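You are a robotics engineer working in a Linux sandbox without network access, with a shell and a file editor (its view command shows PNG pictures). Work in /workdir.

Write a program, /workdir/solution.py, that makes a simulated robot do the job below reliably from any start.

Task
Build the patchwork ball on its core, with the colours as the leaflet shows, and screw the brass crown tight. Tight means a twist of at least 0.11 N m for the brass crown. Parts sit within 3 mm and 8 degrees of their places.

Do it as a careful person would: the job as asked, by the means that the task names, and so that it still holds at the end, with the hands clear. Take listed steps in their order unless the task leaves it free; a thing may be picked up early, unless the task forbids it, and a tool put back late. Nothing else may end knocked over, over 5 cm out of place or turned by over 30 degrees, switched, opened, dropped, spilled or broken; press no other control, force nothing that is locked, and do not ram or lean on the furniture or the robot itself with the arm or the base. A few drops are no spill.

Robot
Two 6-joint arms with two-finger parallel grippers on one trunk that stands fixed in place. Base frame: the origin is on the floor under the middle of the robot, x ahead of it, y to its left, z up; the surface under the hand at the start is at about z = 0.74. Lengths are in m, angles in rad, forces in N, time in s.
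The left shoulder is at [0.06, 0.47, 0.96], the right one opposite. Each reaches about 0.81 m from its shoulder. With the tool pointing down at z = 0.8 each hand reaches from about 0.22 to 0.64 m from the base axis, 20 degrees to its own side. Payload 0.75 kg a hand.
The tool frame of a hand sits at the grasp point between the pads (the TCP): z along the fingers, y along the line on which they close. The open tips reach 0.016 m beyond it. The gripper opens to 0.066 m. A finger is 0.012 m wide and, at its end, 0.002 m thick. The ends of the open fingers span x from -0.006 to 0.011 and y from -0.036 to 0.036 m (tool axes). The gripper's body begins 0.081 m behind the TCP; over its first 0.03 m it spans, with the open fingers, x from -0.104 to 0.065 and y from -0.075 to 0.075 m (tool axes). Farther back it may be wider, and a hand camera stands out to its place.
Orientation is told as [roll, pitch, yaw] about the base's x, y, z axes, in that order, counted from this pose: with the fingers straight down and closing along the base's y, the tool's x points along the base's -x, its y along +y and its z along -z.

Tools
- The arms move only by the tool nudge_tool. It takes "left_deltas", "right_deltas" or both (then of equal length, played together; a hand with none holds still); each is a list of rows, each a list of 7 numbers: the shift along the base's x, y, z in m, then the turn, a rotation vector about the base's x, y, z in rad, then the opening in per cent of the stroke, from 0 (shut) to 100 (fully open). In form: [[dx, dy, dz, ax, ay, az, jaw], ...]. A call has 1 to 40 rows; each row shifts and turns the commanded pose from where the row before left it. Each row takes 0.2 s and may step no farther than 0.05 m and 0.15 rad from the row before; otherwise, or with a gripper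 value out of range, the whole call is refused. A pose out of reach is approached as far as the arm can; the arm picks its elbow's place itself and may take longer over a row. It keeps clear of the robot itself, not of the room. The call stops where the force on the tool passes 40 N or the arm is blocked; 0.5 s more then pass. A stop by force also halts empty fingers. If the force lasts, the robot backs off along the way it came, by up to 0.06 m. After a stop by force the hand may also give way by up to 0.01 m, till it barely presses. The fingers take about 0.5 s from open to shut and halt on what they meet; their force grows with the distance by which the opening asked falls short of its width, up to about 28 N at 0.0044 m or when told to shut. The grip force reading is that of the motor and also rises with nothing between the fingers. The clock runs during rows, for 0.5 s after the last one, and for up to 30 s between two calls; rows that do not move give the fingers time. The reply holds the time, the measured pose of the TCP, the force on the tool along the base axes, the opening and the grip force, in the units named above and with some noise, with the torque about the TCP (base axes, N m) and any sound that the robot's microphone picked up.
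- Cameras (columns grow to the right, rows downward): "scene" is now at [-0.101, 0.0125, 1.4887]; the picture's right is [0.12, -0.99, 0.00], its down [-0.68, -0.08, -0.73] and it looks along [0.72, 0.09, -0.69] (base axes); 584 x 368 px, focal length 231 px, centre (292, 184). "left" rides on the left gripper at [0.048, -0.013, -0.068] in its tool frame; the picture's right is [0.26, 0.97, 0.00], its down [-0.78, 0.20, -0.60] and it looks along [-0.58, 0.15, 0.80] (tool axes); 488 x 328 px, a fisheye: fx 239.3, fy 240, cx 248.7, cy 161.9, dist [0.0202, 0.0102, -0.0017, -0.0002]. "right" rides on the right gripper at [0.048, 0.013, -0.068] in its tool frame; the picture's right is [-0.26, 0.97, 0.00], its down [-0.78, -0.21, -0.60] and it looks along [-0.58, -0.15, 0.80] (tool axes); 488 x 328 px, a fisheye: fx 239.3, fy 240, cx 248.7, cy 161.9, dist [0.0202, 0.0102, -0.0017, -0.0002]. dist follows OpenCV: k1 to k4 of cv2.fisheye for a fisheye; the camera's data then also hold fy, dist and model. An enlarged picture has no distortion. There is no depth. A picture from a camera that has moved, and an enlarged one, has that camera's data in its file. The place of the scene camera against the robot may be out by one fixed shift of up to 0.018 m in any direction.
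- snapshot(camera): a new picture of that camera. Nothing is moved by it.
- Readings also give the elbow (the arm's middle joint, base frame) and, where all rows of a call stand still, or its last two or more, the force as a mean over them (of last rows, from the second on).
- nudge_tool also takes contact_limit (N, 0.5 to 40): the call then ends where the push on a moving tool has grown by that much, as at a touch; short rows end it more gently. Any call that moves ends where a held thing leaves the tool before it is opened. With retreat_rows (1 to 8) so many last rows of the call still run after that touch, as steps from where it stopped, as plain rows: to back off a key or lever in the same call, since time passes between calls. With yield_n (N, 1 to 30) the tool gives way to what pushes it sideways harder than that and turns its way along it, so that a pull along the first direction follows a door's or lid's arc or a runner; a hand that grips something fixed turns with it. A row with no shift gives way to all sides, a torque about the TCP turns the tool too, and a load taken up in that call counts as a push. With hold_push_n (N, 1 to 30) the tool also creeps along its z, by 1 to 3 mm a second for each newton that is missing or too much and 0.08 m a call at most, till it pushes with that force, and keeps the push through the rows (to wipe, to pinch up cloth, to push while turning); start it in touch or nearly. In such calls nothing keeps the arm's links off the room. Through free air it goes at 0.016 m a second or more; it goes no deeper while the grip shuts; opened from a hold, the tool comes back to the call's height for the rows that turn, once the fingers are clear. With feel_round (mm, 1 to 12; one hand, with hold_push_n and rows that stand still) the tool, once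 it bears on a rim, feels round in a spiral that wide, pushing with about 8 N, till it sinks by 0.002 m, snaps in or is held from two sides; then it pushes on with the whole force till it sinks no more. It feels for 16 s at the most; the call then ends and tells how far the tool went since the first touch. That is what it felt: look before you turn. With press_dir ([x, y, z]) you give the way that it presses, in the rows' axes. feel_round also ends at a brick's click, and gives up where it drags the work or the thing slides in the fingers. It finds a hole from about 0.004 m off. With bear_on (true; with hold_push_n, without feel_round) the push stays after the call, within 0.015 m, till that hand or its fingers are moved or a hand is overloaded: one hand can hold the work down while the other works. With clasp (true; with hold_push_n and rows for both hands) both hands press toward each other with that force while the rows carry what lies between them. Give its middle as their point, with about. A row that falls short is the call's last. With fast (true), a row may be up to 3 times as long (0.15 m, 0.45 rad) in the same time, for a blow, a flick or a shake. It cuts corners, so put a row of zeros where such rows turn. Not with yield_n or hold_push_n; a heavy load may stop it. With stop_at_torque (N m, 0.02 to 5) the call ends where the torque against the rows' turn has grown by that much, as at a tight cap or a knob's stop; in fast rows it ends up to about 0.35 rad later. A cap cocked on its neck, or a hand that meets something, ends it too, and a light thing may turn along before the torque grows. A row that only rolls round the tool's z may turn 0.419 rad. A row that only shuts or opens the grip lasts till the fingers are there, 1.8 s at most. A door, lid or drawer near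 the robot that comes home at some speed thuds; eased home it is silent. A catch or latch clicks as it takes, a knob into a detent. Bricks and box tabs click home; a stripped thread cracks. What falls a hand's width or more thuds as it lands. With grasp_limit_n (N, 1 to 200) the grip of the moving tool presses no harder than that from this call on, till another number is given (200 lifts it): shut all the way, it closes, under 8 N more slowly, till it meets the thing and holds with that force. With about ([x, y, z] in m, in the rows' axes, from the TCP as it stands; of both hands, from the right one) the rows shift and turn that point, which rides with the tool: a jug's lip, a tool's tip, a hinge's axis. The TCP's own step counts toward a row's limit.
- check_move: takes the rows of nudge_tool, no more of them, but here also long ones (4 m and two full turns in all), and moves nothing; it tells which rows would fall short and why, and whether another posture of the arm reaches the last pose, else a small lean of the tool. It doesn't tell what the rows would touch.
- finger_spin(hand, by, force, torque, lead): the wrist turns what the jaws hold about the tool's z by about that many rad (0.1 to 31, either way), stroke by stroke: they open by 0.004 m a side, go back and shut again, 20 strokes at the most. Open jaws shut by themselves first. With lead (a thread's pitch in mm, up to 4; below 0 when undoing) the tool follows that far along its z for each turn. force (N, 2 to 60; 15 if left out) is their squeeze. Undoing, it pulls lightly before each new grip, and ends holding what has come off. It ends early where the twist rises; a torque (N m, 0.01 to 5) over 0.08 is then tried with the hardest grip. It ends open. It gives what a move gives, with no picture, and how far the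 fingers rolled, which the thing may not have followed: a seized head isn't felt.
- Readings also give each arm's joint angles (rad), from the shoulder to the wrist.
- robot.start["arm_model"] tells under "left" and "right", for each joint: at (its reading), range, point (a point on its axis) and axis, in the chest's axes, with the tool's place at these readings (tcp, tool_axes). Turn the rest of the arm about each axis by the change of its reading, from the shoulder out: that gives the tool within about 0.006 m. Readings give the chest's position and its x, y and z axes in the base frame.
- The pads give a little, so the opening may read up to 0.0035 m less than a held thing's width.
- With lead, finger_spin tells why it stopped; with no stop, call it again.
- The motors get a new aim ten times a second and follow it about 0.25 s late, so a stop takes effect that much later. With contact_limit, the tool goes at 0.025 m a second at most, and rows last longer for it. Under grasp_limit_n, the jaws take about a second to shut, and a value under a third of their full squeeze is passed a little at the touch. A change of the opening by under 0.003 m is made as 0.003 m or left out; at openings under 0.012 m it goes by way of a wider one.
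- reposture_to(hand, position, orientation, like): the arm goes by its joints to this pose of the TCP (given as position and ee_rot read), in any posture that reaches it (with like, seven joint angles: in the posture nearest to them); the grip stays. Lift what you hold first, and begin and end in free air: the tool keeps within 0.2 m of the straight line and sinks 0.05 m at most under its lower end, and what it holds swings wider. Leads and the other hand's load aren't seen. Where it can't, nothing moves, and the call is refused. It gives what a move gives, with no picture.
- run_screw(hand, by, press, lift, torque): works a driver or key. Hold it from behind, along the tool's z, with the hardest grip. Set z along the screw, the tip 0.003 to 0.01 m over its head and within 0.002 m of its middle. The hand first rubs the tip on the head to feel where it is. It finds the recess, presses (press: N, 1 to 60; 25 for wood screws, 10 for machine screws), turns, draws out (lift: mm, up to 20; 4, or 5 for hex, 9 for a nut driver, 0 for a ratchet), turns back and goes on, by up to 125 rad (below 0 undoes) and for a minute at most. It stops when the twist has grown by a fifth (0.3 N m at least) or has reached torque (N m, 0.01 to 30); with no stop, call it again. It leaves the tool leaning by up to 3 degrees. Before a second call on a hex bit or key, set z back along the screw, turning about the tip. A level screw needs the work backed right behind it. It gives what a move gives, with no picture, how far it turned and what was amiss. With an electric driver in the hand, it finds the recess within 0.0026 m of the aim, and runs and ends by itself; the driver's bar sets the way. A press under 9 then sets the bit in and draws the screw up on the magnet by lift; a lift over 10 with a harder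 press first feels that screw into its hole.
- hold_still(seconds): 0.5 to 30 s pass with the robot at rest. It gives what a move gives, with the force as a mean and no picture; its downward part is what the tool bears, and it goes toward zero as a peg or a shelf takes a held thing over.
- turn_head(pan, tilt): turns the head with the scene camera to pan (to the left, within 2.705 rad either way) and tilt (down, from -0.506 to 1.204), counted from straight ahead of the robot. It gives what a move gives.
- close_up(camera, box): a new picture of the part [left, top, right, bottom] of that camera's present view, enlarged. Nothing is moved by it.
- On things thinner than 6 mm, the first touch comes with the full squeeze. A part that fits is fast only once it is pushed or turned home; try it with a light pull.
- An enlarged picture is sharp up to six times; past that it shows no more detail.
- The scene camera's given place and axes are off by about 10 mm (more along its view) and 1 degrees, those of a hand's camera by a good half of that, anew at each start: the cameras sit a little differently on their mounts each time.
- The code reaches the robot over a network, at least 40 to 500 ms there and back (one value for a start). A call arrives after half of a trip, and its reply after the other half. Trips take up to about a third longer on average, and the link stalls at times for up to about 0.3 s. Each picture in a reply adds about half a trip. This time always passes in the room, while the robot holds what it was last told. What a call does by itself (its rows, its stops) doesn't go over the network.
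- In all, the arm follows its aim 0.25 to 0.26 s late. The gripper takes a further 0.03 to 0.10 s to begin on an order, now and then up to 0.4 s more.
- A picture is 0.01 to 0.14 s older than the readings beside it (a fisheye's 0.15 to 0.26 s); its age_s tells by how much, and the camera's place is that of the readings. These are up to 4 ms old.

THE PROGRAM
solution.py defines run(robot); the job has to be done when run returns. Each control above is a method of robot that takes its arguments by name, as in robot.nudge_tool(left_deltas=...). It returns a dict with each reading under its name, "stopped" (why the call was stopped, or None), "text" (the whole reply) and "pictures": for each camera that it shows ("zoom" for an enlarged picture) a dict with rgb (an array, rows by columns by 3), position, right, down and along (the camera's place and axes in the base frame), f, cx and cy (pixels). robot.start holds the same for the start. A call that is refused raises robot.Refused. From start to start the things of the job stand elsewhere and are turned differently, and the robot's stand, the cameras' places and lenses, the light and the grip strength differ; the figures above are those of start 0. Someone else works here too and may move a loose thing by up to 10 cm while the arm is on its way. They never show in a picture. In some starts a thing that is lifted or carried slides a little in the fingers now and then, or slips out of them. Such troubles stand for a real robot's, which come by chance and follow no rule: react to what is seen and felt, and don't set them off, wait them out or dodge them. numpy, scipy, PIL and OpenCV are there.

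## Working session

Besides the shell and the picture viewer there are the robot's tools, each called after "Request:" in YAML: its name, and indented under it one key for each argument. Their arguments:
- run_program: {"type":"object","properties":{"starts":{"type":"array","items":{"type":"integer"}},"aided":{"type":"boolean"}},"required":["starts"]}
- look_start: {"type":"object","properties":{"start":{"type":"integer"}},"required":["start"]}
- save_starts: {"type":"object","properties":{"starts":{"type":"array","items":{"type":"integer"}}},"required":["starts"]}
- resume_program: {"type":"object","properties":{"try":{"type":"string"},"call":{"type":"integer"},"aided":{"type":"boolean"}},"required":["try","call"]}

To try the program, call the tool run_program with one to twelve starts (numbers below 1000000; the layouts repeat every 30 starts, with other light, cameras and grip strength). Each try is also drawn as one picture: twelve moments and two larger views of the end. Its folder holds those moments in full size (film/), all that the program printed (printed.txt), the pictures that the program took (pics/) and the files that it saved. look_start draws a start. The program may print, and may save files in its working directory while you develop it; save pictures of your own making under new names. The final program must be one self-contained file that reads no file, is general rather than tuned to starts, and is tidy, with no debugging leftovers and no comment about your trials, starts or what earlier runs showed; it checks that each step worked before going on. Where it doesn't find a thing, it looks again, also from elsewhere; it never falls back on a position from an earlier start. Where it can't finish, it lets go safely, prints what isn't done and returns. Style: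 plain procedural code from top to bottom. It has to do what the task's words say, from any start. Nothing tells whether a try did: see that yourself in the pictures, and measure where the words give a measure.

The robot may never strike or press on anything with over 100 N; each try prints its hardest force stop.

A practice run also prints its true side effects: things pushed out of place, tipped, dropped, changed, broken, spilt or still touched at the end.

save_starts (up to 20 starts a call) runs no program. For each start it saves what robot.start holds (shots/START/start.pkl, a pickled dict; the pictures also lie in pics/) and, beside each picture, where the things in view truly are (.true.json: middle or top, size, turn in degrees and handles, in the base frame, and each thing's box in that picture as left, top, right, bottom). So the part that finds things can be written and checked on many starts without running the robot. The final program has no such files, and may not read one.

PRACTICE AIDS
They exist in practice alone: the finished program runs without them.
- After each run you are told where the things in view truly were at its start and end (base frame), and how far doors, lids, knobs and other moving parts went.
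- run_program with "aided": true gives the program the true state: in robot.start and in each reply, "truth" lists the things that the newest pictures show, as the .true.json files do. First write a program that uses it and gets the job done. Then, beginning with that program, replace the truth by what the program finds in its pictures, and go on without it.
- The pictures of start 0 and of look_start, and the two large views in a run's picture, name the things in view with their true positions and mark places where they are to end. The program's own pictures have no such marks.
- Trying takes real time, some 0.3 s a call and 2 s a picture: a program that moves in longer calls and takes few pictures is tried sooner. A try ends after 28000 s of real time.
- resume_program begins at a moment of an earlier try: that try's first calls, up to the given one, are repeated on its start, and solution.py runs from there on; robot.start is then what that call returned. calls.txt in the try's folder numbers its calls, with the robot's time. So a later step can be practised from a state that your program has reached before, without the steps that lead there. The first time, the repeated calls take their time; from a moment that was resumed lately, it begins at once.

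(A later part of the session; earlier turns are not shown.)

```bash
cd /workdir && cat src/b_models.py src/f_kinds.py src/d_arm.py
```

```text
# ---------------------------------------------------------------- shapes (sizes in mm, as convex solids)

def circle(radius, z, count, at=(0, 0), phase=0):
    angles = phase + np.arange(count) * 2 * np.pi / count
    return np.c_[at[0] + radius * np.cos(angles), at[1] + radius * np.sin(angles), np.full(count, z)]


def lathe(profile, count, at=(0, 0), phase=0):
    return np.vstack([circle(radius, z, count, at, phase) for radius, z in profile])


def solid(corners, spacing=1.5, crease=20):
    """A convex solid with its edges sampled as rows of place, direction, two face normals and sharpness."""
    corners = np.array(corners) * MM
    hull = ConvexHull(corners)
    edges = []
    for i, (triangle, neighbours) in enumerate(zip(hull.simplices, hull.neighbors)):
        for k, j in enumerate(neighbours):
            first, second = hull.equations[i, :3], hull.equations[j, :3]
            if j < i or first @ second > 0.99999:
                continue
            a, b = corners[np.delete(triangle, k)]
            count = max(1, round(norm(b - a) / spacing / MM))
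            edges += [np.r_[a + t * (b - a), (b - a) / norm(b - a), first, second, first @ second < np.cos(crease * DEG)]
                      for t in (np.arange(count) + 0.5) / count]
    middle = corners.mean(0)
    return {"edges": np.array(edges), "planes": np.unique(hull.equations.round(6), axis=0), "corners": corners,
            "middle": middle, "radius": norm(corners - middle, axis=1).max()}


def hole_rim(radius, z, facing, at=(0, 0), count=24):
    normals = np.tile([0, 0, facing], (count, 1))
    along = circle(1, 0, count, phase=np.pi / 2)
    return {"edges": np.c_[circle(radius, z, count, at) * MM, along, normals, normals, np.ones(count)], "planes": None}


def block(x, y, z):
    return solid([(a, b, c) for a in x for b in y for c in z], 1000)


def moved(shape, T):
    """The same shape, told in another frame."""
    parts = []
    for part in shape:
        edges = part["edges"].copy()
        edges[:, :3] = apply(T, edges[:, :3])
        edges[:, 3:12] = (edges[:, 3:12].reshape(-1, 3) @ T[:3, :3].T).reshape(-1, 9)
        parts.append(dict(part, edges=edges))
        if part["planes"] is not None:
            parts[-1].update(planes=part["planes"] @ inv(T), corners=apply(T, part["corners"]), middle=apply(T, part["middle"]))
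    return parts


def segment_shape():
    """x points outward from the core's axis, z from the flat face to the pole."""
    corners = [[11.45, side * 5.85, z] for side in (-1, 1) for z in (0, 42)]
    for z in np.linspace(0, 42, 11):
        radius = np.sqrt(56.73 ** 2 - (z + 6.1) ** 2)
        half = 30 * DEG - np.arcsin(1.3 / radius)
        corners += [[radius * np.cos(a) - 1.25, radius * np.sin(a), z] for a in np.linspace(-half, half, 11)]
    return [solid(corners), hole_rim(3.6, 42, 1, (19.65, 0)), hole_rim(3.6, 0, -1, (19.65, 0))]


def core_shape():
    """Foot, seat, hexagonal post, screw and six dowels, the first of them along x."""
    corner = 1 / np.cos(30 * DEG)
    post = [(10.55 * corner, 35.5), (10.55 * corner, 122.1), (7.05 * corner, 128.1)]
    return [solid(lathe([(60, 0), (60, 6.7)], 72), 3),
            solid(lathe([(28.75, 35), (28.75, 35.5)], 48), 3),
            solid(lathe(post, 6, phase=30 * DEG)),
            solid(lathe([(2.9, 128.1), (2.9, 138.9), (2.3, 139.5)], 16), crease=30),
            *[solid(lathe([(3.1, 35.5), (3.1, 124), (1.05, 127.15)], 12, at), 2.5, 50) for at in circle(19.65, 0, 6)]]


def finger_shapes(width):
    """Both fingers in the tool frame; only the edges near the tips are kept."""
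    fingers = []
    for side in (-1, 1):
        tip = [[x, side * (width / MM / 2 + y), 16] for x in (-2.4, 7.4) for y in (0, 2.05)]
        root = [[x, side * (width / MM / 2 + y), -45] for x in (-25, 19.5) for y in (6.5, 30.1)]
        finger = solid(tip + root, crease=120)
        finger["edges"] = finger["edges"][finger["edges"][:, 2] > -0.022]
        fingers.append(finger)
    return fingers


SEGMENT = segment_shape()
CORE = core_shape()
RING = [solid(lathe([(55.2, 0), (56.5, 1), (56.5, 8), (55.2, 9)], 72), 3, 60), hole_rim(23.25, 9, 1, count=48)]
CROWN = [solid(lathe([(28.5, 0), (28.5, 2), (7.3, 7)], 48), 2, 45), solid(lathe([(14, 16), (14, 28), (9, 32)], 12), crease=35)]


# ---------------------------------------------------------------- the kinds of things

def corners_of(shape):
    return np.vstack([part["corners"] for part in shape if part["planes"] is not None])


def lying(shape, middle, down, height=0):
    """The pose of a shape on the table, its middle over the origin and one of its own directions pointing down."""
    R = Rotation.align_vectors([-UP], [down])[0].as_matrix()
    T = frame(-R @ middle, R)
    return shift(z=TABLE + height - apply(T, corners_of(shape))[:, 2].min()) @ T


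def pinches(a, b, depth, cost, pad=2.5, beyond=0):
    """Grips from all sides that close on the points a and b (mm), the tips reaching past them by depth.

    Fingers that come slanting from above, where a segment tapers, reach farther still by up to beyond."""
    grips = []
    for first, second in ((a, b), (b, a)):
        y = np.subtract(second, first) / norm(np.subtract(second, first))
        x = np.cross(y, UP) / norm(np.cross(y, UP))
        chord = frame(np.add(a, b) / 2 * MM, np.c_[x, y, np.cross(x, y)])
        for spin in np.arange(0, 360, 5) * DEG:
            ahead = beyond * np.sin(spin) * abs(np.sin(spin)) * (np.cos(spin) < 0)
            grips.append({"pose": chord @ shift(ahead * MM) @ about_y(spin) @ shift(-pad * MM, 0, (depth - 16) * MM),
                          "cost": cost, "width": norm(np.subtract(a, b)) * MM})
    return grips


def all_round(grips, step):
    return [dict(grip, pose=about_z(angle * DEG) @ grip["pose"]) for angle in range(0, 360, step) for grip in grips]


def segment_grips():
    """The firmest grip is from a side face to the opposite corner; others serve to move a segment about."""
    grips = []
    for x, y, z in ((47.7, 26.8, 4), (47.1, 26.4, 8), (46, 25.8, 12), (44.6, 25, 16), (42.5, 23.8, 21)):
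        chords = [((11.5, 0, z), (1.14 * x, 0, z), 1.2), ((x, -y, z), (x, y, z), 1.8)]
        for side in (-1, 1):
            corner, normal = np.array([x, -side * y, z]), np.array([-0.5, side * 0.866, 0])
            chords += [(corner - (0.67 + corner @ normal) * normal, corner, 0),
                       ((11.5, -5.8 * side, z), (1.1 * x, 0.535 * y * side, z), 1.5)]
        grips += [grip for a, b, cost in chords for grip in pinches(a, b, 4.5, cost + z / 30, beyond=11)]
    return grips


SEGMENT_MIDDLE = np.array([33.4, 0, 17]) * MM
FLAT, DOME = (lying(SEGMENT, SEGMENT_MIDDLE, down) for down in (-UP, (0.831, 0, 0.556)))
ON_SIDES = [lying(SEGMENT, SEGMENT_MIDDLE, (-0.5, 0.866 * side, 0)) for side in (-1, 1)]
PEGGED = lying(SEGMENT, SEGMENT_MIDDLE, UP, 0.012)
ON_TABLE, ON_REST = shift(z=TABLE), shift(z=TABLE + 0.024)

# period: the turn after which a kind looks the same; bulk: the room that it takes up; rests: how it can lie
KINDS = {
    "segment": {"shape": SEGMENT, "middle": SEGMENT_MIDDLE, "radius": 0.034, "period": 360, "bulk": SEGMENT[:1],
                "rests": [FLAT, PEGGED, DOME, *ON_SIDES], "grips": segment_grips()},
    "ring": {"shape": RING, "middle": 0.0045 * UP, "radius": 0.057, "period": 10,
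             "bulk": [solid(lathe([(57, 0), (57, 9)], 24))], "rests": [ON_REST, ON_TABLE],
             "grips": all_round(pinches((23.25, 0, 6.5), (56.5, 0, 6.5), 4, 0), 15)},
    "crown": {"shape": CROWN, "middle": 0.014 * UP, "radius": 0.031, "period": 30, "bulk": CROWN, "rests": [ON_TABLE],
              "grips": all_round(pinches((-13.5, 0, 22), (13.5, 0, 22), 8, 0, 0), 15)},
    "core": {"shape": CORE, "middle": 0.05 * UP, "radius": 0.075, "period": 60,
             "bulk": [solid(lathe([(61, 0), (61, 6.7), (29, 35.5)], 24)), *CORE[2:]], "rests": [ON_TABLE],
             "grips": all_round(pinches((-22.75, 0, 60), (22.75, 0, 60), 16, 0), 60)}}
HIGH_CORE_GRIPS = all_round(pinches((-22.75, 0, 112), (22.75, 0, 112), 12, 0), 60)
KIND_OF = {"core": "core", "ring": "ring", "crown": "crown", "red": "segment", "blue": "segment", "cream": "segment"}


# ---------------------------------------------------------------- arms

SIDE = {"left": 1, "right": -1}
LOWEST = np.array([-3.054, -1.815, 0.035, -3.054, -1.833, -3.054])
HIGHEST = np.array([3.054, 1.2217, 3.107, 3.054, 2.199, 3.054])
FRICTION = np.array([3.5, 9.5, 6.0, 1.5, 0.5, 3.5]) * 1e-3  # how far a moving joint trails its command
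DOWN = about_y(np.pi)
FULL_OPENING = 0.066
READINGS = {}
ARM = {hand: {"offset": np.zeros(6), "slack": np.zeros(6), "jaw": 100} for hand in SIDE}


def shoulder(hand):
    return np.array([0.06, 0.47 * SIDE[hand], 0.96])


def forward(hand, q):
    return (frame(shoulder(hand)) @ about_z(q[0]) @ about_y(q[1]) @ shift(0.0595, 0, 0.3) @ about_y(q[2])
            @ shift(z=0.3) @ about_z(q[3]) @ about_y(q[4]) @ about_z(q[5]) @ shift(z=0.1998))


def inverse(hand, T):
    """The joint angles for a tool pose, or None beyond the arm's length."""
    upper, bend = np.hypot(0.0595, 0.3), np.arctan2(0.0595, 0.3)
    wrist = T[:3, 3] - 0.1998 * T[:3, 2] - shoulder(hand)
    cosine = (wrist @ wrist - upper ** 2 - 0.09) / (0.6 * upper)
    if abs(cosine) > 1:
        return None
    elbow = np.arccos(cosine)
    swing = np.arctan2(wrist[1], wrist[0])
    lean = np.arctan2(np.hypot(*wrist[:2]), wrist[2]) - np.arctan2(0.3 * np.sin(elbow), upper + 0.3 * cosine)
    M = (about_z(swing) @ about_y(lean + elbow)).T @ T
    return np.array([swing, lean - bend, elbow + bend, np.arctan2(M[1, 2], M[0, 2]),
                     np.arccos(np.clip(M[2, 2], -1, 1)), np.arctan2(M[2, 1], -M[2, 0])])


def motor_angles(hand):
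    R = Rotation.from_euler("xyz", READINGS[hand + "_ee_rot"]).as_matrix()
    return inverse(hand, frame(READINGS[hand + "_position"], R) @ DOWN)


def joints(hand):
    return motor_angles(hand) + ARM[hand]["offset"]


def tool(hand):
    return forward(hand, joints(hand))


def opening(hand):
    return READINGS[hand + "_gripper_width"]


def sag(q):
    elbow, forearm = 0.306 * np.sin(q[1] + 0.196), 0.3 * np.sin(q[1] + q[2])
    return np.array([0, 0.05 * elbow + 0.031 * forearm, 0.031 * forearm, 0, 0, 0])


def commanded(hand, q, slack):
    """The pose to ask for so that the arm, sagging and trailing, comes to the joint angles q."""
    return forward(hand, q - ARM[hand]["offset"] + slack - sag(q))


def play(robot, hand, rows, **options):
    """Send rows; tell whether all of them ran."""
    for first in range(0, len(rows), 40):
        reply = robot.nudge_tool(**{hand + "_deltas": rows[first:first + 40]}, **options)
        READINGS.update(reply)
        if reply["stopped"] or any("out of reach" in key for key in reply):
            ARM[hand]["slack"] = sag(joints(hand))
            return False
    return True


def follow(robot, hand, path, stride=0.045, rest=0, **options):
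    """Go through a list of joint angles, leading each joint by what its friction holds back."""
    arm, q = ARM[hand], joints(hand)
    pose, rows = commanded(hand, q, arm["slack"]), []
    for goal in path:
        slack = np.where(abs(goal - q) > 1.5e-3, FRICTION * np.sign(goal - q), arm["slack"])
        count = 1
        while True:
            poses = [pose] + [commanded(hand, q + (goal - q) * t, arm["slack"] + (slack - arm["slack"]) * t)
                              for t in np.arange(1, count + 1) / count]
            steps = np.array([difference(b, a) for a, b in zip(poses, poses[1:])])
            excess = max(norm(steps[:, :3], axis=1).max() / stride, norm(steps[:, 3:], axis=1).max() / 0.145)
            if excess <= 1:
                break
            count = int(np.ceil(count * excess))
        rows += [step + [arm["jaw"]] for step in steps.tolist()]
        pose, q, arm["slack"] = poses[-1], goal, slack
    return play(robot, hand, rows + [[0] * 6 + [arm["jaw"]]] * rest, **options)


def straight(hand, start, goal, spacing=0.02):
    """Joint angles along the straight way between two tool poses."""
    step = difference(goal, start)
    count = int(max(norm(step[:3]) / spacing, norm(step[3:]) / 0.14)) + 1
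    return [inverse(hand, displaced(start, step * t)) for t in np.arange(1, count + 1) / count]


def settle(robot, hand, goal, tolerance=2 * MM):
    """Correct the tool's pose by its readings until it is within the tolerance."""
    for _ in range(6):
        miss, q, aim = difference(goal, tool(hand)), joints(hand), inverse(hand, goal)
        if aim is None or (norm(miss[:2]) < tolerance and abs(miss[2]) < 0.75 * tolerance):
            return
        follow(robot, hand, [q + 0.7 * (aim - q)], stride=0.003, rest=1)


def set_jaws(robot, hand, width, **options):
    ARM[hand]["jaw"] = float(np.clip(100 * width / FULL_OPENING, 0, 100))
    play(robot, hand, [[0] * 6 + [ARM[hand]["jaw"]]], **options)
```

```bash
cd /workdir && cat src/j_handling.py
```

```text
# ---------------------------------------------------------------- handling things

def take_hold(robot, hand, thing, grip):
    """Look at a thing from close by, go in and shut the fingers on it."""
    planned = thing["pose"] @ grip["pose"]
    ARM[hand]["jaw"] = 100 * min(1, (grip["width"] + SPARE_OPENING) / FULL_OPENING)
    travel(robot, hand, standoff(hand, planned))
    if not look_at(robot, hand, thing):
        return False
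    goal = thing["pose"] @ grip["pose"]
    miss = difference(goal, planned)
    blocked = reach_cost(hand, level_pose(thing) @ grip["pose"], grip["width"], obstacles(thing)) == np.inf
    if norm(miss[:3]) > (0.002 if blocked else 0.015) or norm(miss[3:]) > (3 if blocked else 12) * DEG:
        return False
    glide(robot, hand, standoff(hand, goal, 0.66))
    glide(robot, hand, shift(z=0.0005) @ goal, 0.012)
    settle(robot, hand, goal)
    for width in (grip["width"] - 0.007, 0):
        set_jaws(robot, hand, width)
        if abs(opening(hand) - grip["width"]) > 0.0038:
            let_go(robot, hand, grip["width"] + SPARE_OPENING, standoff(hand, tool(hand)))
            thing.update(doubt=0.02, missed=thing.get("missed", []) + [grip["width"]])
            return False
    return True


def let_go(robot, hand, width, retreat):
    set_jaws(robot, hand, width)
    ARM[hand].pop("load", {}).pop("grip", None)
    glide(robot, hand, retreat)


def holding(hand):
    """Tell whether the load is still in the fingers; if it isn't, it counts as lost."""
    thing = ARM[hand].get("load")
    if thing and opening(hand) < 0.4 * thing["grip"]["width"]:
        lose(ARM[hand].pop("load"))
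    return "load" in ARM[hand]


def pick_up(robot, thing, hand, grip):
    if not take_hold(robot, hand, thing, grip):
        return False
    thing.update(grip=dict(grip, pose=inv(thing["pose"]) @ tool(hand)), pose=None)
    ARM[hand]["load"] = thing
    glide(robot, hand, shift(z=0.04) @ tool(hand), 0.01)
    if holding(hand):
        look_in_hand(robot, hand)
    return holding(hand)


def set_down(robot, hand, stances):
    """Put the load on a free spot of the table, in the first of the stances that its grip allows."""
    thing = ARM[hand]["load"]
    goal = plan_setting_down(hand, thing, stances) @ thing["grip"]["pose"]
    travel(robot, hand, shift(z=0.03) @ goal)
    if holding(hand):
        glide(robot, hand, goal, 0.008)
        settle(robot, hand, goal, 3 * MM)
    if holding(hand):
        pose = held_pose(hand)
        let_go(robot, hand, opening(hand) + SPARE_OPENING, standoff(hand, tool(hand)))
        thing.update(pose=pose, doubt=0.02)
        look_at(robot, hand, thing)


def stances_for(name, flat_side_up):
    """How a thing may be let go on the table so that it ends as it is needed; a segment rolls onto its dome."""
    if KIND_OF[name] != "segment":
        return [ON_TABLE]
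    angles = (124, 150, 175, 100, 80) if flat_side_up else (0, 15, 30, 42)
    return [lying(SEGMENT, SEGMENT_MIDDLE, (np.sin(angle * DEG), 0, -np.cos(angle * DEG))) for angle in angles]


def move_aside(robot, things, flat_side_up=False):
    """Bring one of the things to a handy spot; tell whether there was a way to try."""
    for thing in things:
        stances = stances_for(thing["name"], flat_side_up)
        plan = plan_moving([thing], stances)
        if plan:
            if pick_up(robot, *plan):
                set_down(robot, plan[1], stances)
            return True
    return False


def pull_core(robot, hand, grip, end):
    """Slide the heavy core over the table, easing some of its weight."""
    if not take_hold(robot, hand, core(), grip):
        return
    held = inv(tool(hand)) @ core()["pose"]
    goal = shift(*end - core()["pose"][:2, 3]) @ tool(hand)
    step = difference(goal, tool(hand))[:3]
    aim = frame(0.012 * step / norm(step) + 0.008 * UP) @ goal
    glide(robot, hand, shift(z=0.008) @ tool(hand))
    glide(robot, hand, shift(z=-0.008) @ aim, 0.008)
    lag = difference(aim, tool(hand))[:3]
    glide(robot, hand, frame(-0.8 * lag) @ tool(hand), 0.008)
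    core().update(pose=upright(tool(hand) @ held), doubt=0.015)
    let_go(robot, hand, FULL_OPENING, standoff(hand, tool(hand)))
    look_at(robot, hand, core())


def bring_core_near(robot):
    """Clear a way and slide the core to where both hands can work on it."""
    for _ in range(30):
        way = SCENE["core's way"] = plan_core_way()
        loose = [(min(norm(way - middle(thing)[:2], axis=1).min(), norm(way[-1] - middle(thing)[:2]) - 0.02)
                  - thing["kind"]["radius"], thing) for thing in THINGS[1:] if thing["pose"] is not None and not fixed(thing)]
        loose = sorted(loose, key=score_of)
        if move_aside(robot, [thing for room, thing in loose if room < 0.072]):
            continue
        if norm(way[-1] - way[0]) < 0.012:
            break
        plan = plan_slide(way)
        if plan:
            pull_core(robot, *plan)
        elif not move_aside(robot, [thing for room, thing in loose if room < 0.13]):
            break
    SCENE["core's way"] = []


def fixed(thing):
    """Tell whether a thing still sits on its peg or rest."""
    return underside(thing) > 0.007


def over_seat(hand, seat, height):
    grip = ARM[hand]["load"]["grip"]
    return shift(z=height) @ core()["pose"] @ seat_pose(seat, grip) @ grip["pose"]


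def seat_miss(pose, seat):
    """How a pose lies against a seat, in the core's axes: the shift of its hole and its turn."""
    there = inv(core()["pose"]) @ pose
    spin = 0 if seat["hole"][0] else heading(there) - heading(seat["pose"])
    return difference(there, seat["pose"] @ about_z(spin), seat["hole"])


def check_core(robot, hand, near):
    """Measure the core from beside a pose, where the load hides the least of it."""
    points, solids = hand_points(FULL_OPENING), obstacles()
    options = []
    for x, y in [(x, y) for x in (-0.08, -0.04, 0, 0.04, 0.08) for y in (-0.06, 0, 0.06)]:
        T = near @ shift(x, y)
        T = shift(z=max(0, near[2, 3] - T[2, 3])) @ T
        if strain(hand, T) < np.inf and clearance(T, points, solids) > 0.005:
            view = {"eye": T @ ARM[hand]["mount"], "f": 240, "centre": np.array([200, 190]), "rgb": np.zeros((380, 400)),
                    "screens": [(finger_shapes(opening(hand)), T),
                                (ARM[hand]["load"]["kind"]["shape"], T @ inv(ARM[hand]["load"]["grip"]["pose"]))]}
            options.append((len(outline(view, core()["kind"]["shape"], core()["pose"])["at"]) * (1 - np.hypot(x, y)), T))
    travel(robot, hand, max(options, key=score_of, default=(0, near))[1])
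    if not holding(hand):
        return False
    kind, pose = core()["kind"], core()["pose"]
    view, _ = view_of(robot, hand, kind, pose, 0.01)
    score, pose = best_fit(view, kind, [upright(pose)], 0.008, [0.005, 0.005, 0.002, 0.002, 0.002, 0.01], None, 2)
    if score > 0.38:
        core()["pose"] = shift(z=pose[2, 3] - TABLE) @ upright(pose)
    else:
        refind_core(robot)
    return score > 0.38


def stir(robot, hand, pivot, step, radius):
    """Shift a point of the tool a little while the wrist makes it circle, so that a hole slips over its dowel."""
    start = tool(hand)
    lever = apply(start, pivot) - apply(start, -0.1998 * UP)
    poses = [start]
    for k in range(1, 13):
        aside = step * [1, 1, 0] + radius * min(1, (12 - k) / 2) * about_z(abs(k - 6) * 72 * DEG)[:3, 0]
        poses.append(displaced(start, np.r_[aside + UP * step[2] * k / 12, np.cross(lever, aside) / (lever @ lever)], pivot))
    poses.append(poses[-1])
    return play(robot, hand, [difference(b, a).tolist() + [ARM[hand]["jaw"]] for a, b in zip(poses, poses[1:])])


def stir_down(robot, hand, goal, pivot, stride, radius):
    """Stir the tool down to a pose, stride by stride, until it is there or something holds it up."""
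    asked = np.inf
    for _ in range(14):
        miss = difference(tool(hand), goal, pivot)[:3]
        asked = min(asked, miss[2])
        lag, step = miss[2] - asked, -np.r_[0.6 * miss[:2], min(stride, miss[2])]
        if miss[2] < 0.0015 or lag > 0.008 or not stir(robot, hand, pivot, step, radius + 0.2 * lag):
            return
        asked += step[2]


def thread_on(robot, hand, seats):
    """Lower the load onto a seat's dowel, as far as the fingers fit; gives the seat and the height left, or None."""
    thing = ARM[hand]["load"]
    for aim in np.array([(0, 0), (0, 0), (1.5, 0), (-1, 1.5), (-1, -1.5)]) * MM:
        _, seat, drop = way_to_seat(hand, thing["grip"], seats, obstacles())
        if seat is None or not check_core(robot, hand, over_seat(hand, seat, seat["entry"] + 0.03)):
            return None
        travel(robot, hand, over_seat(hand, seat, seat["entry"] + 0.02))
        if not holding(hand) or not look_in_hand(robot, hand):
            return None
        _, seat, drop = way_to_seat(hand, thing["grip"], [seat], obstacles())
        if seat is None:
            continue
        mouth = apply(inv(thing["grip"]["pose"]), seat["hole"])
        glide(robot, hand, over_seat(hand, seat, seat["entry"] + 0.006), 0.006)
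        engaged = max(drop, seat["entry"] - seat["bite"])
        stir_down(robot, hand, shift(*aim) @ over_seat(hand, seat, engaged), mouth, 0.003, 0.003)
        if not holding(hand):
            return seat, seat["entry"]
        seen = look_in_hand(robot, hand)
        miss = seat_miss(held_pose(hand), seat)
        if seen and miss[2] < seat["entry"] - 0.5 * seat["bite"] and norm(miss[:2]) < 0.004:
            if norm(miss[3:]) > 2 * DEG:
                glide(robot, hand, over_seat(hand, seat, max(drop, miss[2] - 0.003)), 0.006)
            if miss[2] > drop + 0.003:
                stir_down(robot, hand, over_seat(hand, seat, drop), mouth, 0.014, 0.0015)
            return seat, seat_miss(held_pose(hand), seat)[2]
        glide(robot, hand, shift(z=0.025) @ tool(hand), 0.008)
        if not holding(hand):
            return seat, seat["entry"]
    return None


def press_down(robot, seat, pose):
    """Push a part that hangs above its seat down with the shut fingertips."""
    height, solids, ways = seat_miss(pose, seat)[2], obstacles(), []
    spot = max(np.array(seat["press at"]), key=lambda point: apply(pose, point)[2])
    spot = apply(core()["pose"] @ seat["pose"], spot)
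    for hand in SIDE:
        for spin in np.arange(0, 360, 15) * DEG:
            for tilt in np.array([0, -12, 12]) * DEG:
                T = frame(spot) @ about_z(spin) @ about_y(tilt) @ DOWN @ shift(-0.0025, 0, -0.016)
                room = clearance(shift(z=0.005) @ T, hand_points(0), solids)
                cost = strain(hand, T) + strain(hand, shift(z=height + 0.015) @ T) + abs(tilt) - 100 * min(room, 0)
                ways.append((cost, hand, T))
    cost, hand, T = min(ways, key=score_of)
    if cost < np.inf:
        ARM[hand]["jaw"] = 0
        travel(robot, hand, shift(z=height + 0.015) @ T)
        stir_down(robot, hand, shift(z=0.006) @ T, 0.016 * UP, 0.008, 0.002)
        glide(robot, hand, shift(z=height + 0.03) @ T)
        set_jaws(robot, hand, FULL_OPENING)


def inspect_seat(robot, hand, kind, seat, drop):
    """The pose of a part that has been let go over its seat, or None if it isn't there."""
    seated = core()["pose"] @ seat["pose"]
    view, _ = view_of(robot, hand, kind, shift(z=drop / 2) @ seated, 0.008 + drop / 2)
    fits = []
    for height in np.linspace(0, drop, int(drop / 0.006) + 2):
        pose = shift(z=height) @ seated
        mask = colour_mask(view, kind["shape"], pose, kind["middle"], 0.005)
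        for angle in (0, -7, 7):
            start = displaced(pose, [0, 0, 0, 0, 0, angle * DEG], seat["hole"])
            fits.append(fit(view, kind["shape"], start, start, [0.001, 0.001, 0.003, 0.04, 0.04, 0.1], seat["hole"], mask))
    score, pose = max(fits, key=score_of)
    return pose if score > 0.4 else None


def straighten(robot, seat, askew):
    """Push a segment that sits askew into line with one open finger; gives the hand that did, or None."""
    kind, seated = KINDS["segment"], core()["pose"] @ seat["pose"]
    side = np.sign(askew * seated[2, 2])
    normal, spot = np.array([-0.5, 0.866 * side, 0]), np.array([40.2, 22.4 * side, 9])
    pushes = pinches(spot, spot - normal * FULL_OPENING / MM, 4.5, 0)
    outward = seated[:3, :3] @ normal
    aside = frame(0.009 * outward)
    _, hand, push = next(ways_to_pick({"kind": kind, "pose": aside @ seated}, pushes), (None, None, None))
    if hand is None:
        return None
    ARM[hand]["jaw"] = 100
    travel(robot, hand, aside @ seated @ push["pose"] @ shift(z=-STANDOFF))
    pose = inspect_seat(robot, hand, kind, seat, 0)
    if pose is not None:
        goal = displaced(pose, seat_miss(pose, seat) * [0, 0, 0, 0, 0, -1], seat["hole"]) @ push["pose"]
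        glide(robot, hand, aside @ goal @ shift(z=-0.03))
        settle(robot, hand, aside @ goal @ shift(z=-0.03))
        glide(robot, hand, aside @ goal, 0.008)
        for _ in range(7):
            left = difference(tool(hand), goal)[:3] @ outward
            if left > 0.7 * MM:
                glide(robot, hand, frame(-0.6 * left * outward) @ tool(hand), 0.003)
        glide(robot, hand, aside @ goal, 0.005)
        glide(robot, hand, aside @ goal @ shift(z=-STANDOFF))
    return hand
```

```bash
cd /workdir && cat src/k_job.py; cat exp/hooks.py; cat sumr.py
```

```text
# ---------------------------------------------------------------- the job

STROKE = 2.6  # how far the wrist turns to either side while it screws
TIGHT = 0.16  # the twist to reach, with a margin for the readings' noise


# A seat's pose is told in the core's frame, and its hole (the mouth) and the points to press at in the part's own.
# entry: how high over the seat the mouth meets the dowel's tip; bite: how much lower it surely is on the dowel;
# drops: the heights at which the part may be let go; lean: how far the hand may lean

def segment_seats(slots, lower):
    if lower:
        seat = {"pose": shift(z=0.078) @ about_x(np.pi), "hole": (0.01965, 0, 0.042), "entry": 0.0912,
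                "drops": np.arange(68, 11, -4) * MM, "press at": [(0.044, 0, 0)]}
    else:
        seat = {"pose": shift(z=0.0875), "hole": (0.01965, 0, 0), "entry": 0.0397,
                "drops": np.arange(34, 11, -2) * MM, "press at": [(0.021, 0, 0.042)]}
    return [dict(seat, pose=about_z(slot * 60 * DEG) @ seat["pose"], bite=0.007, lean=55 * DEG) for slot in slots]


def ring_seats():
    return [{"pose": shift(z=0.0785) @ about_z(angle * DEG), "hole": (0, 0, 0), "entry": 0.0487, "bite": 0.007,
             "drops": [0.039], "lean": 7 * DEG, "press at": circle(46, 9, 12) * MM} for angle in range(30, 360, 60)]


def crown_seats():
    return [{"pose": shift(z=0.13) @ about_z(angle * DEG), "hole": (0, 0, 0), "entry": 0.011, "bite": 0.005,
             "drops": [0.006], "lean": 4 * DEG} for angle in range(0, 360, 45)]


def make_way(robot, things, flat_side_up):
    """Bring one of the things to a handy spot, or else look at them closely, or else move what stands by them."""
    things = sorted(things, key=lambda thing: min(norm(middle(thing) - shoulder(hand)) for hand in SIDE))
    if move_aside(robot, things, flat_side_up):
        return
    unsure = [thing for thing in things if thing["doubt"] > 0.01]
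    near = [other for other in THINGS[1:] if other["pose"] is not None and not fixed(other)
            and any(0 < norm(middle(other) - middle(thing)) < 0.15 for thing in things)]
    if unsure:
        visit(robot, unsure[0])
    elif not move_aside(robot, near):
        SCENE["refuted"].append(middle(things[0]))
        lose(things[0])


def bring_to_seat(robot, name, seats, flat_side_up=False):
    """Fetch a part and thread it on; gives the part, the hand, the seat and the height left above that."""
    for _ in range(20):
        if core()["doubt"] > 0.01:
            if visit(robot, core()):
                bring_core_near(robot)
            continue
        things = [thing for thing in THINGS if thing["name"] == name]
        find_all(robot, things, max(1, len(things) - 1) if flat_side_up else 1)
        things = [thing for thing in things if thing["pose"] is not None]
        if flat_side_up:
            things = sorted(things, key=lambda thing: thing["pose"][2, 2])[:len(seats)]
        for thing in things:
            thing["seats"] = seats
        plan = plan_fitting(things, seats)
        if plan is None:
            make_way(robot, things, flat_side_up)
        elif pick_up(robot, *plan):
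            thing, hand, _ = plan
            threaded = thread_on(robot, hand, seats)
            if threaded:
                return thing, hand, *threaded
            if holding(hand):
                set_down(robot, hand, stances_for(name, flat_side_up))
    raise RuntimeError(f"the {name} part couldn't be brought to its place")


def add_to_ball(thing, pose):
    THINGS[:] = [other for other in THINGS if other is not thing]
    kind, place = core()["kind"], inv(core()["pose"]) @ pose
    core()["kind"] = dict(kind, shape=kind["shape"] + moved(thing["kind"]["shape"], place),
                          bulk=kind["bulk"] + moved(thing["kind"]["bulk"], place),
                          grips=HIGH_CORE_GRIPS if place[2, 3] < 0.08 else [])


def make_it_sit(robot, hand, thing, seat, drop):
    """Look at a part that has been let go, and press it down or straighten it; tell whether it is on its seat."""
    lookout, spins, pushes = tool(hand), [0, 120, -120], 0
    for _ in range(10):
        pose = inspect_seat(robot, hand, thing["kind"], seat, drop)
        if pose is None:
            if not spins:
                return False
            go_facing(robot, hand, apply(core()["pose"] @ seat["pose"], thing["kind"]["middle"]), spins.pop(0), 0, 0.1)
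            lookout = tool(hand)
            continue
        miss = seat_miss(pose, seat)
        if miss[2] > 0.009:
            press_down(robot, seat, pose)
            travel(robot, hand, lookout)
        elif abs(miss[5]) > 3.8 * DEG and pushes < 3 and (pusher := straighten(robot, seat, miss[5])):
            hand, lookout, drop, pushes = pusher, tool(pusher), 0, pushes + 1
        else:
            add_to_ball(thing, displaced(core()["pose"] @ seat["pose"], miss * [0, 0, 0, 0, 0, 1], seat["hole"]))
            return True
    raise RuntimeError(f"the {thing['name']} part hangs above its seat")


def fit_part(robot, name, seats, flat_side_up=False):
    """Put one part on one of the seats; gives that seat."""
    for _ in range(4):
        thing, hand, seat, drop = bring_to_seat(robot, name, seats, flat_side_up)
        widths = opening(hand) + np.array([2.5, 1.75, 1]) * RELEASE_OPENING
        width = next((width for width in widths if clearance(tool(hand), hand_points(width), obstacles()) > 0), widths[-1])
        let_go(robot, hand, width, shift(z=max(0.045, 0.065 - drop)) @ tool(hand))
        if make_it_sit(robot, hand, thing, seat, drop):
            return seat
    raise RuntimeError(f"the {name} part wouldn't stay on")


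def roll_wrist(robot, hand, angle, **options):
    """Turn the last joint alone to that angle; tell whether it got there."""
    return follow(robot, hand, [np.r_[joints(hand)[:5], angle]], rest=2, **options)


def regrip_crown(robot, hand, seat):
    """Open, turn the wrist back and centre it on the crown; gives the crown's height over its seat, or None."""
    let_go(robot, hand, FULL_OPENING, shift(z=0.012) @ tool(hand))
    roll_wrist(robot, hand, -STROKE)
    kind, guess = KINDS["crown"], shift(z=0.003) @ core()["pose"] @ seat["pose"]
    view, mask = view_of(robot, hand, kind, guess, 0.012)
    score, pose = best_fit(view, kind, [guess @ about_z(angle * DEG) for angle in (0, 10, 20)], 0.012, STANDING, mask)
    if score < 0.3:
        return None
    core()["pose"] = site_pose([*pose[:2, 3], heading(core()["pose"])])
    goal = frame(guess[:3, 3] * UP + [*pose[:2, 3], 0.03]) @ about_z(heading(tool(hand) @ DOWN)) @ DOWN
    glide(robot, hand, goal, 0.006)
    settle(robot, hand, goal, 1.6 * MM)
    return seat_miss(pose, seat)[2]


def tighten(robot, hand):
    """Turn on in small steps, bearing down so that the core stays put; tell whether the twist grew enough."""
    def twist(sink):
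        glide(robot, hand, shift(z=-sink) @ tool(hand) @ about_z(0.07))
        return READINGS[hand + "_torque"][2]

    friction = np.mean([twist(0) for _ in range(4)])
    set_jaws(robot, hand, 0)
    twists = [0, 0]
    while len(twists) < 20 and np.mean(twists[-3:]) < TIGHT:
        twists.append(twist(0.0006) - friction)
    return np.mean(twists[-3:]) >= TIGHT


def run_crown_down(robot, hand, seat):
    """Turn the crown stroke by stroke and tighten it; tell whether it stayed on the screw."""
    for _ in range(16):
        free = roll_wrist(robot, hand, STROKE, stop_at_torque=0.1)
        height = regrip_crown(robot, hand, seat)
        if height is None:
            return False
        if free or height > 0.003:
            set_jaws(robot, hand, 0)
        elif tighten(robot, hand):
            return True
    raise RuntimeError("the crown wouldn't come tight")


def screw_crown(robot):
    for _ in range(3):
        crown, hand, seat, _ = bring_to_seat(robot, "crown", crown_seats())
        tight = run_crown_down(robot, hand, seat)
        let_go(robot, hand, FULL_OPENING, shift(z=0.05) @ tool(hand))
        if tight:
            add_to_ball(crown, core()["pose"] @ seat["pose"])
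            return
    raise RuntimeError("the crown wouldn't stay on the screw")


def note_fixtures():
    """The peg board, the ring's rest, the robot's own plate, and the leaflet behind the farthest thing."""
    known = [thing for thing in THINGS if thing["pose"] is not None]
    pegs = [apply(thing["pose"], (0.01965, 0, 0))[:2] for thing in known if thing["pose"][2, 2] < -0.9]
    if pegs:
        centre, sides, angle = cv2.minAreaRect(np.float32(pegs))
        x, y = np.array(sides) / 2 / MM + 41
        FIXTURES.extend(moved([block((-x, x), (-y, y), (0, 13))], shift(*centre, TABLE) @ about_z(angle * DEG)))
    for peg in pegs:
        FIXTURES.extend(moved([block((-5, 5), (-5, 5), (0, 35))], shift(*peg, TABLE)))
    for thing in known:
        if thing["name"] == "ring":
            FIXTURES.extend(moved([solid(lathe([(59, 0), (59, 22)], 16))], shift(*middle(thing)[:2], TABLE)))
    farthest = max(middle(thing)[0] + thing["kind"]["radius"] for thing in known)
    FIXTURES.extend(moved([block((0, 50), (-700, 700), (0, 260))], shift(farthest + 0.012, 0, TABLE)))
    FIXTURES.extend(moved([block((-200, 165), (-700, 700), (0, 95))], shift(z=TABLE)))


def prepare(robot):
    """Find everything, learn the arms' errors on the core, and slide it to where both hands reach it."""
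    for name in ["core", "ring", "crown"] + 4 * ["red", "blue", "cream"]:
        THINGS.append({"name": name, "kind": KINDS[KIND_OF[name]], "pose": None})
    SCENE["picture"] = robot.start["pictures"]["scene"]
    for hand in SIDE:
        learn_mount(robot, hand)
    find_all(robot, [core()], 1)
    hands = sorted(SIDE, key=lambda hand: norm(middle(core()) - shoulder(hand)))
    if not any(study_core(robot, hands, [(0, 0), (70, 15), (130, -15), (-60, -15), (-120, 15)]) for _ in range(3)):
        raise RuntimeError("the core can't be made out")
    measured(core(), core()["pose"])
    find_all(robot, [thing for thing in THINGS if thing["name"] == "ring"], 1)
    holders = sorted((thing for thing in THINGS[1:] if thing["pose"] is not None and fixed(thing)),
                     key=lambda thing: middle(thing)[1])
    for thing in holders[:1] + holders[1:][-1:]:
        visit(robot, thing)
    note_fixtures()
    for _ in range(3):
        bring_core_near(robot)
        if study_core(robot, ("right", "left"), [(0, 0), (110, -10), (-110, 10)]):
            return


def build_layer(robot, colours, lower):
    for slot, name in enumerate(colours):
        seats = segment_seats((slot, slot + 3), lower)
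        while seats:
            taken = fit_part(robot, name, seats, lower)
            seats = [seat for seat in seats if seat is not taken]


def withdraw(robot):
    """Put down what is still held, and take both hands away."""
    for hand in SIDE:
        if holding(hand):
            set_down(robot, hand, stances_for(ARM[hand]["load"]["name"], False))
    for hand in SIDE:
        park(robot, hand)


def run(robot):
    READINGS.update(robot.start)
    try:
        prepare(robot)
        build_layer(robot, ("red", "blue", "cream"), True)
        fit_part(robot, "ring", ring_seats())
        build_layer(robot, ("blue", "cream", "red"), False)
        screw_crown(robot)
        print("The ball is built and its crown is tight.")
    except (RuntimeError, robot.Refused) as trouble:
        print(f"Stopped: {trouble}. Not yet fitted: {', '.join(thing['name'] for thing in THINGS[1:])}.")
    withdraw(robot)


# ======== development hooks
import pickle,os,time,traceback
np.set_printoptions(precision=1,suppress=True,linewidth=200)
G=globals(); H={'calls':0,'views':0,'truth':[],'depth':0,'last':None,'stage':0}
class Proxy:
    def __init__(s,r): s.r=r; s.start=r.start; s.Refused=r.Refused
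    def __getattr__(s,n):
        def call(**k):
            rep=getattr(s.r,n)(**k); H['calls']+=1
            if 'truth' in rep: watch(rep['truth'])
            odd=[(a,b) for a,b in rep.items() if b and (a=='stopped' or 'sound' in a or 'heard' in a or 'reach' in a or 'short' in a)]
            if odd: P('!!',n,str(odd)[:260])
            return rep
        return call
LOGF=open('log.txt','w')
def P(*a): print('%4d %4.0f'%(H['calls'],READINGS.get('time',0)),' '*H['depth'],*a,flush=True,file=LOGF)
def watch(tr):
    old=H['truth']; H['truth']=tr
    c=nearest_truth(np.zeros(3),'core')
    if c:
        now={}
        for t in tr:
            d=(np.array(t['centre'])-c['centre'])*1e3
            if 'ball segment' in t['name'] and np.hypot(*d[:2])<40 and min(abs(d[2]+70-56.5),abs(d[2]+70-107.5))<3:
                now[round((d[2]+70)/50),round((np.arctan2(d[1],d[0])/DEG-c['yaw'])/60)%6]=(t['yaw']-c['yaw']+30)%60-30
        was=H.setdefault('yaws',{})
        if any(abs(now[k]-was[k])>2.5 for k in now if k in was): P('^^ yaws',*['%+.0f'%now[k] for k in sorted(now)],'core',c['centre'][:2],c['yaw'],c['tilt'],*[f.name for f in traceback.extract_stack()[-12:-2] if f.name not in('g','call','play','follow')]); was.update(now)
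        for k in now: was.setdefault(k,now[k])
    if len(old)==len(tr):
        for a,b in zip(old,tr):
            d=norm(np.subtract(a['centre'],b['centre']))
            near=min(norm(tool(h)[:3,3]-b['centre']) for h in SIDE)
            if a['name']==b['name'] and d>.0035 and near>.075 and max(a['centre'][2],b['centre'][2])<(.82 if 'core' in a['name'] else .78): P('~~ moved',a['name'],a['centre'],b['centre'],b['yaw'],b['tilt'],'hand %.2f'%near)
def nearest_truth(p,word=''):
    c=[t for t in H['truth'] if word in t['name'] and 'rest' not in t['name']]
    return min(c,key=lambda t:norm(np.array(t['centre'])-p)) if c else None
def wrapf(name,before=None,after=None,nest=False):
    f=G[name]
    def g(*a,**k):
        if before: before(*a,**k)
        H['depth']+=nest
        try: r=f(*a,**k)
        finally: H['depth']-=nest
        if after: after(r,*a,**k)
        return r
    G[name]=g
def keepview(tag,view,shape,T,guess,score):
    os.makedirs('log',exist_ok=True); i=H['views']; H['views']+=1
    slim=lambda sh:[{k:(v.astype(np.float32) if isinstance(v,np.ndarray) else v) for k,v in p.items()} for p in sh]
    nm=lambda sh:next((n for n in('SEGMENT','RING','CROWN','CORE') if sh is G[n]),None) or (('BALL',list(H.get('ball',[]))) if len(sh)>10 else slim(sh))
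    v={a:b for a,b in view.items() if a in('rgb','f','eye','centre')}; v['screens']=[(nm(s),p) for s,p in view['screens']]
    pickle.dump((tag,v,dict(shape=nm(shape),T=T,guess=guess,score=score)),open('log/%d.pkl'%i,'wb')); return i
def error(kind,T):
    k=next((n for n in('segment','ring','crown') if kind is KINDS[n]),'core'); p=apply(T,{'segment':(.0333,0,.021),'ring':(0,0,.0045),'crown':(0,0,.016),'core':(0,0,.07)}[k])
    t=nearest_truth(p,{'segment':'ball segment','ring':'braid'}.get(k,k)); return 'err %s lean %.0f'%((p-t['centre'])*1e3,lean(tool(H['hand']))/DEG) if t else ''
def after_best(r,view,kind,poses,*a,**k):
    if H.get('quiet'): return
    if traceback.extract_stack()[-3].name=='any_way_up': return
    d=difference(r[1],poses[0] if len(poses)<10 else poses[len(poses)//2],kind['middle'])
    tag=traceback.extract_stack()[-3].name
    if tag=='look_in_hand': R=tool(H['hand'])[:3,:3]; d=np.r_[d[:3]@R,d[3:]@R]
    P('#%d'%keepview(tag,view,kind['shape'],r[1],poses[0],r[0]),tag,'n%d'%len(poses),'%.2f'%r[0],d[:3]*1e3,d[3:]/DEG,error(kind,r[1]))
wrapf('best_fit',after=after_best)
wrapf('close_view',before=lambda r,h,*a:H.update(hand=h),after=lambda v,*a:H.update(view=v))
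wrapf('any_way_up',after=lambda r,*a:H.get('quiet') or P('any way',['%.2f'%f[0] for f in r]))
def before_find(view,ground): H['quiet']=1; H['miss']=missing(); pickle.dump(({a:b for a,b in view.items() if a in('rgb','f','eye','centre')},H['truth']),open('survey%d.pkl'%H['calls'],'wb'))
def after_find(r,*a):
    H['quiet']=0; P('found',[(t['name'],(middle(t)[:2]*1e3).astype(int).tolist()) if t['pose'] is not None else (t['name'],'MISSING') for t in H['miss']] if len(H['miss'])<5 else 'missing %s'%[t['name'] for t in missing()])
wrapf('find_missing',before_find,after_find)
wrapf('learn_mount',after=lambda r,*a:P('mount %.2f'%r))
wrapf('study_core',after=lambda r,robot,*a:P('calib',r,ARM['left']['offset']/DEG,ARM['right']['offset']/DEG,SITES[-1]*[1e3,1e3,1/DEG],(nearest_truth(np.zeros(3),'core') or {}).get('centre')))
def gripinfo(thing,h,g):
    T=thing['pose']@g['pose']; return '%s %s at %s lean %.0f cost %.1f q %s'%(thing['name'],h,middle(thing)*1e3,lean(T)/DEG,g['cost'],inverse(h,T))
wrapf('take_hold',lambda r,h,t,g:P('TAKE',gripinfo(t,h,g)),lambda ok,r,h,t,g:P('grip',ok,'w %.1f/%.1f'%(H.get('w',0)*1e3,g['width']*1e3)),True)
wrapf('set_jaws',lambda r,h,w:H.update(w0=opening(h)),lambda _,r,h,w:w<H['w0'] and H.update(w=opening(h)))
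wrapf('settle',lambda r,h,goal,*a:H.update(c0=H['calls'],m0=difference(goal,tool(h))),lambda ok,r,h,goal,*a:P('settle',H['m0'][:3]*1e3,H['calls']-H['c0'],difference(goal,tool(h))[:3]*1e3,'%.1f'%(norm(difference(goal,tool(h))[3:])/DEG)))
wrapf('set_down',lambda *a:P('SET DOWN'),None,True)
wrapf('pull_core',lambda r,h,g,end:P('PULL to',end*1e3),lambda *a:P('pulled',None if core()['pose'] is None else core()['pose'][:2,3]*1e3),True)
wrapf('thread_on',lambda *a:P('THREAD'),lambda r,*a:P('threaded',r and (round(heading(r[0]['pose'])/DEG),round(r[1]*1e3))),True)
def note(h,goal,pivot):
    m=difference(tool(h),goal,pivot)[:3]*1e3; H['trace'].append('%.1f,%.1f|%.0f(%.0f)'%(*m,READINGS[h+'_wrist_force'][2]))
def before_down(r,h,goal,pivot,*a): H['trace']=[]; H['goal']=goal,pivot; note(h,goal,pivot)
wrapf('stir',after=lambda ok,r,h,*a:note(h,*H['goal']))
wrapf('stir_down',before_down,lambda *a:P('stirred',*H['trace']))
wrapf('straighten',lambda r,seat,a:P('STRAIGHTEN %.1f'%(a/DEG)),lambda h,*a:P('straightened',h),True)
wrapf('refind_core',lambda r:P('REFIND CORE'),lambda *a:P('refound',core()['pose'][:2,3]*1e3,(nearest_truth(np.zeros(3),'core') or {}).get('centre')),True)
wrapf('make_way',lambda *a:P('MAKE WAY'),None,True)
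wrapf('press_down',lambda r,seat,pose:P('PRESS'),None,True)
def true_seat(p):
    c=nearest_truth(p,'core'); t=nearest_truth(p,H['part'])
    if not c: return ''
    d=(np.array(t['centre'])-c['centre'])*1e3
    return '| TRUE %s r %.0f az %.0f z %.0f yaw %.0f tilt %s'%(t['name'][:5],np.hypot(*d[:2]),(np.arctan2(d[1],d[0])/DEG-c['yaw']+30)%60-30,d[2]+70,(t['yaw']-c['yaw']+30)%60-30,t['tilt'])
def after_inspect(T,robot,h,kind,seat,*a):
    s=core()['pose']@seat['pose']; i=keepview('inspect',H['view'],kind['shape'],s if T is None else T,s,0)
    P('#%d INSPECT'%i,None if T is None else seat_miss(T,seat)*[1e3,1e3,1e3,1/DEG,1/DEG,1/DEG],true_seat(apply(s,kind['middle'])+[0,0,.015]))
wrapf('inspect_seat',after=after_inspect)
wrapf('add_to_ball',lambda t,T:H.setdefault('ball',[]).append((KIND_OF[t['name']].upper(),inv(core()['pose'])@T)))
def crown_truth():
    c=nearest_truth(np.zeros(3),'core'); t=nearest_truth(np.zeros(3),'crown')
    return (((np.array(t['centre'])-c['centre'])*1e3+[0,0,54]).round().tolist(),t['yaw'],t['tilt'],'core',c['centre'][:2],c['yaw']) if c and t else ''
wrapf('roll_wrist',after=lambda ok,r,h,a,**k:a>0 and P('stroke',ok,'q5 %.2f'%joints(h)[5],'Tz',READINGS[h+'_torque'][2],READINGS[h+'_wrist_force'],crown_truth(),yaws()))
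wrapf('regrip_crown',after=lambda z,*a:P('regrip',z and round(z*1e3,1),core()['pose'][:2,3]*1e3))
wrapf('glide',after=lambda ok,r,h,*a,**k:'tz' in H and H['tz'].append(READINGS[h+'_torque'][2]))
wrapf('tighten',lambda *a:H.update(tz=[]),lambda ok,*a:P('tighten',ok,H.pop('tz'),crown_truth(),yaws()))
def yaws():
    c=nearest_truth(np.zeros(3),'core')
    if not c: return ''
    out=[]
    for t in H['truth']:
        if 'ball segment' in t['name']:
            d=(np.array(t['centre'])-c['centre'])*1e3; az=np.arctan2(d[1],d[0])/DEG-c['yaw']
            out.append((round((d[2]+70)/50),round(az/60)%6,t['name'][0]+('%+.0f'%((t['yaw']-c['yaw']+30)%60-30) if np.hypot(*d[:2])<40 else '(off)')+('' if min(abs(d[2]+70-56.5),abs(d[2]+70-107.5))<2 else 'z%.0f'%(d[2]+70))))
    return ' '.join(o[2] for o in sorted(out))
def final(): P('FINAL',yaws(),crown_truth(),'cpu %.0f'%time.process_time())
def checkpoint():
    strip=lambda t:{k:v for k,v in t.items() if k!='kind'}
    pickle.dump((ARM,SIGHTINGS,SITES,[strip(t) for t in THINGS],FIXTURES,{k:v for k,v in SCENE.items()},H.get('ball',[]),H['stage'],H['calls'],H.get('taken',[])),open('state%d.pkl'%H['stage'],'wb')); P('CHECKPOINT',H['stage'])
def restore(path):
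    a,SIGHTINGS[:],SITES[:],th,FIXTURES[:],sc,ball,H['skip'],H['calls'],H['taken']=pickle.load(open(path,'rb'))
    for h in SIDE: ARM[h].update(a[h])
    SCENE.update(sc); THINGS[:]=[dict(t,kind=KINDS[KIND_OF[t['name']]]) for t in th]
    for h in SIDE:
        if 'load' in ARM[h]: ARM[h]['load']=next(t for t in THINGS if 'grip' in t)
    for n,T in ball:
        add_to_ball({'name':{'SEGMENT':'red'}.get(n,n.lower()),'kind':KINDS[n.lower()]},core()['pose']@T)
def staged(name):
    f=G[name]
    def g(*a,**k):
        H['stage']+=1; taken=H.setdefault('taken',[])
        if H['stage']<=H.get('skip',0):
            return next(s for s in a[2] if np.allclose(s['pose'],taken[H['stage']-1])) if name=='fit_part' else None
        if H['stage']>G.get('STOP',99): raise SystemExit
        H['part']=a[1] if len(a)>1 else ''; P('=====',name,a[1] if len(a)>1 else ''); r=f(*a,**k); taken.append(r['pose'] if isinstance(r,dict) else None); checkpoint(); return r
    G[name]=g
wrapf('withdraw',lambda *a:P('WITHDRAW',repr(__import__('sys').exc_info()[1])))
staged('prepare'); staged('fit_part')
real_run=run
def run(robot):
    READINGS.update(robot.start)
    if G.get('RESUME'): restore(RESUME); watch(robot.start.get('truth',[])); P('START',yaws())
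    try: G.get('experiment',real_run)(Proxy(robot))
    except SystemExit: pass
    except Exception: P('CRASH',*[l.strip().split('\n')[0][-40:] for l in traceback.format_tb(__import__('sys').exc_info()[2])[-3:]],traceback.format_exc().splitlines()[-1])
    final(); P('END')
import sys,glob,re
for d in sorted(glob.glob('/workdir/runs/%s*'%sys.argv[1])):
    L=open(d+'/log.txt').read().splitlines(); c=lambda w:sum(w in l for l in L)
    fin=[l for l in L if 'FINAL' in l or 'CRASH' in l]
    print(d.split('/')[-1],'stages',c('CHECKPOINT'),'takes',c('TAKE'),'gripF',c('grip False'),'down',c('SET DOWN'),'thrN',c('threaded None'),'insN',c('INSPECT None'),'press',c('PRESS'),'surv',c('found'),'stops',c('!!'),'moved',c('~~'),open(d+'/printed.txt').read()[-130:].strip())
    for l in fin: print('    ',l[:200])
```

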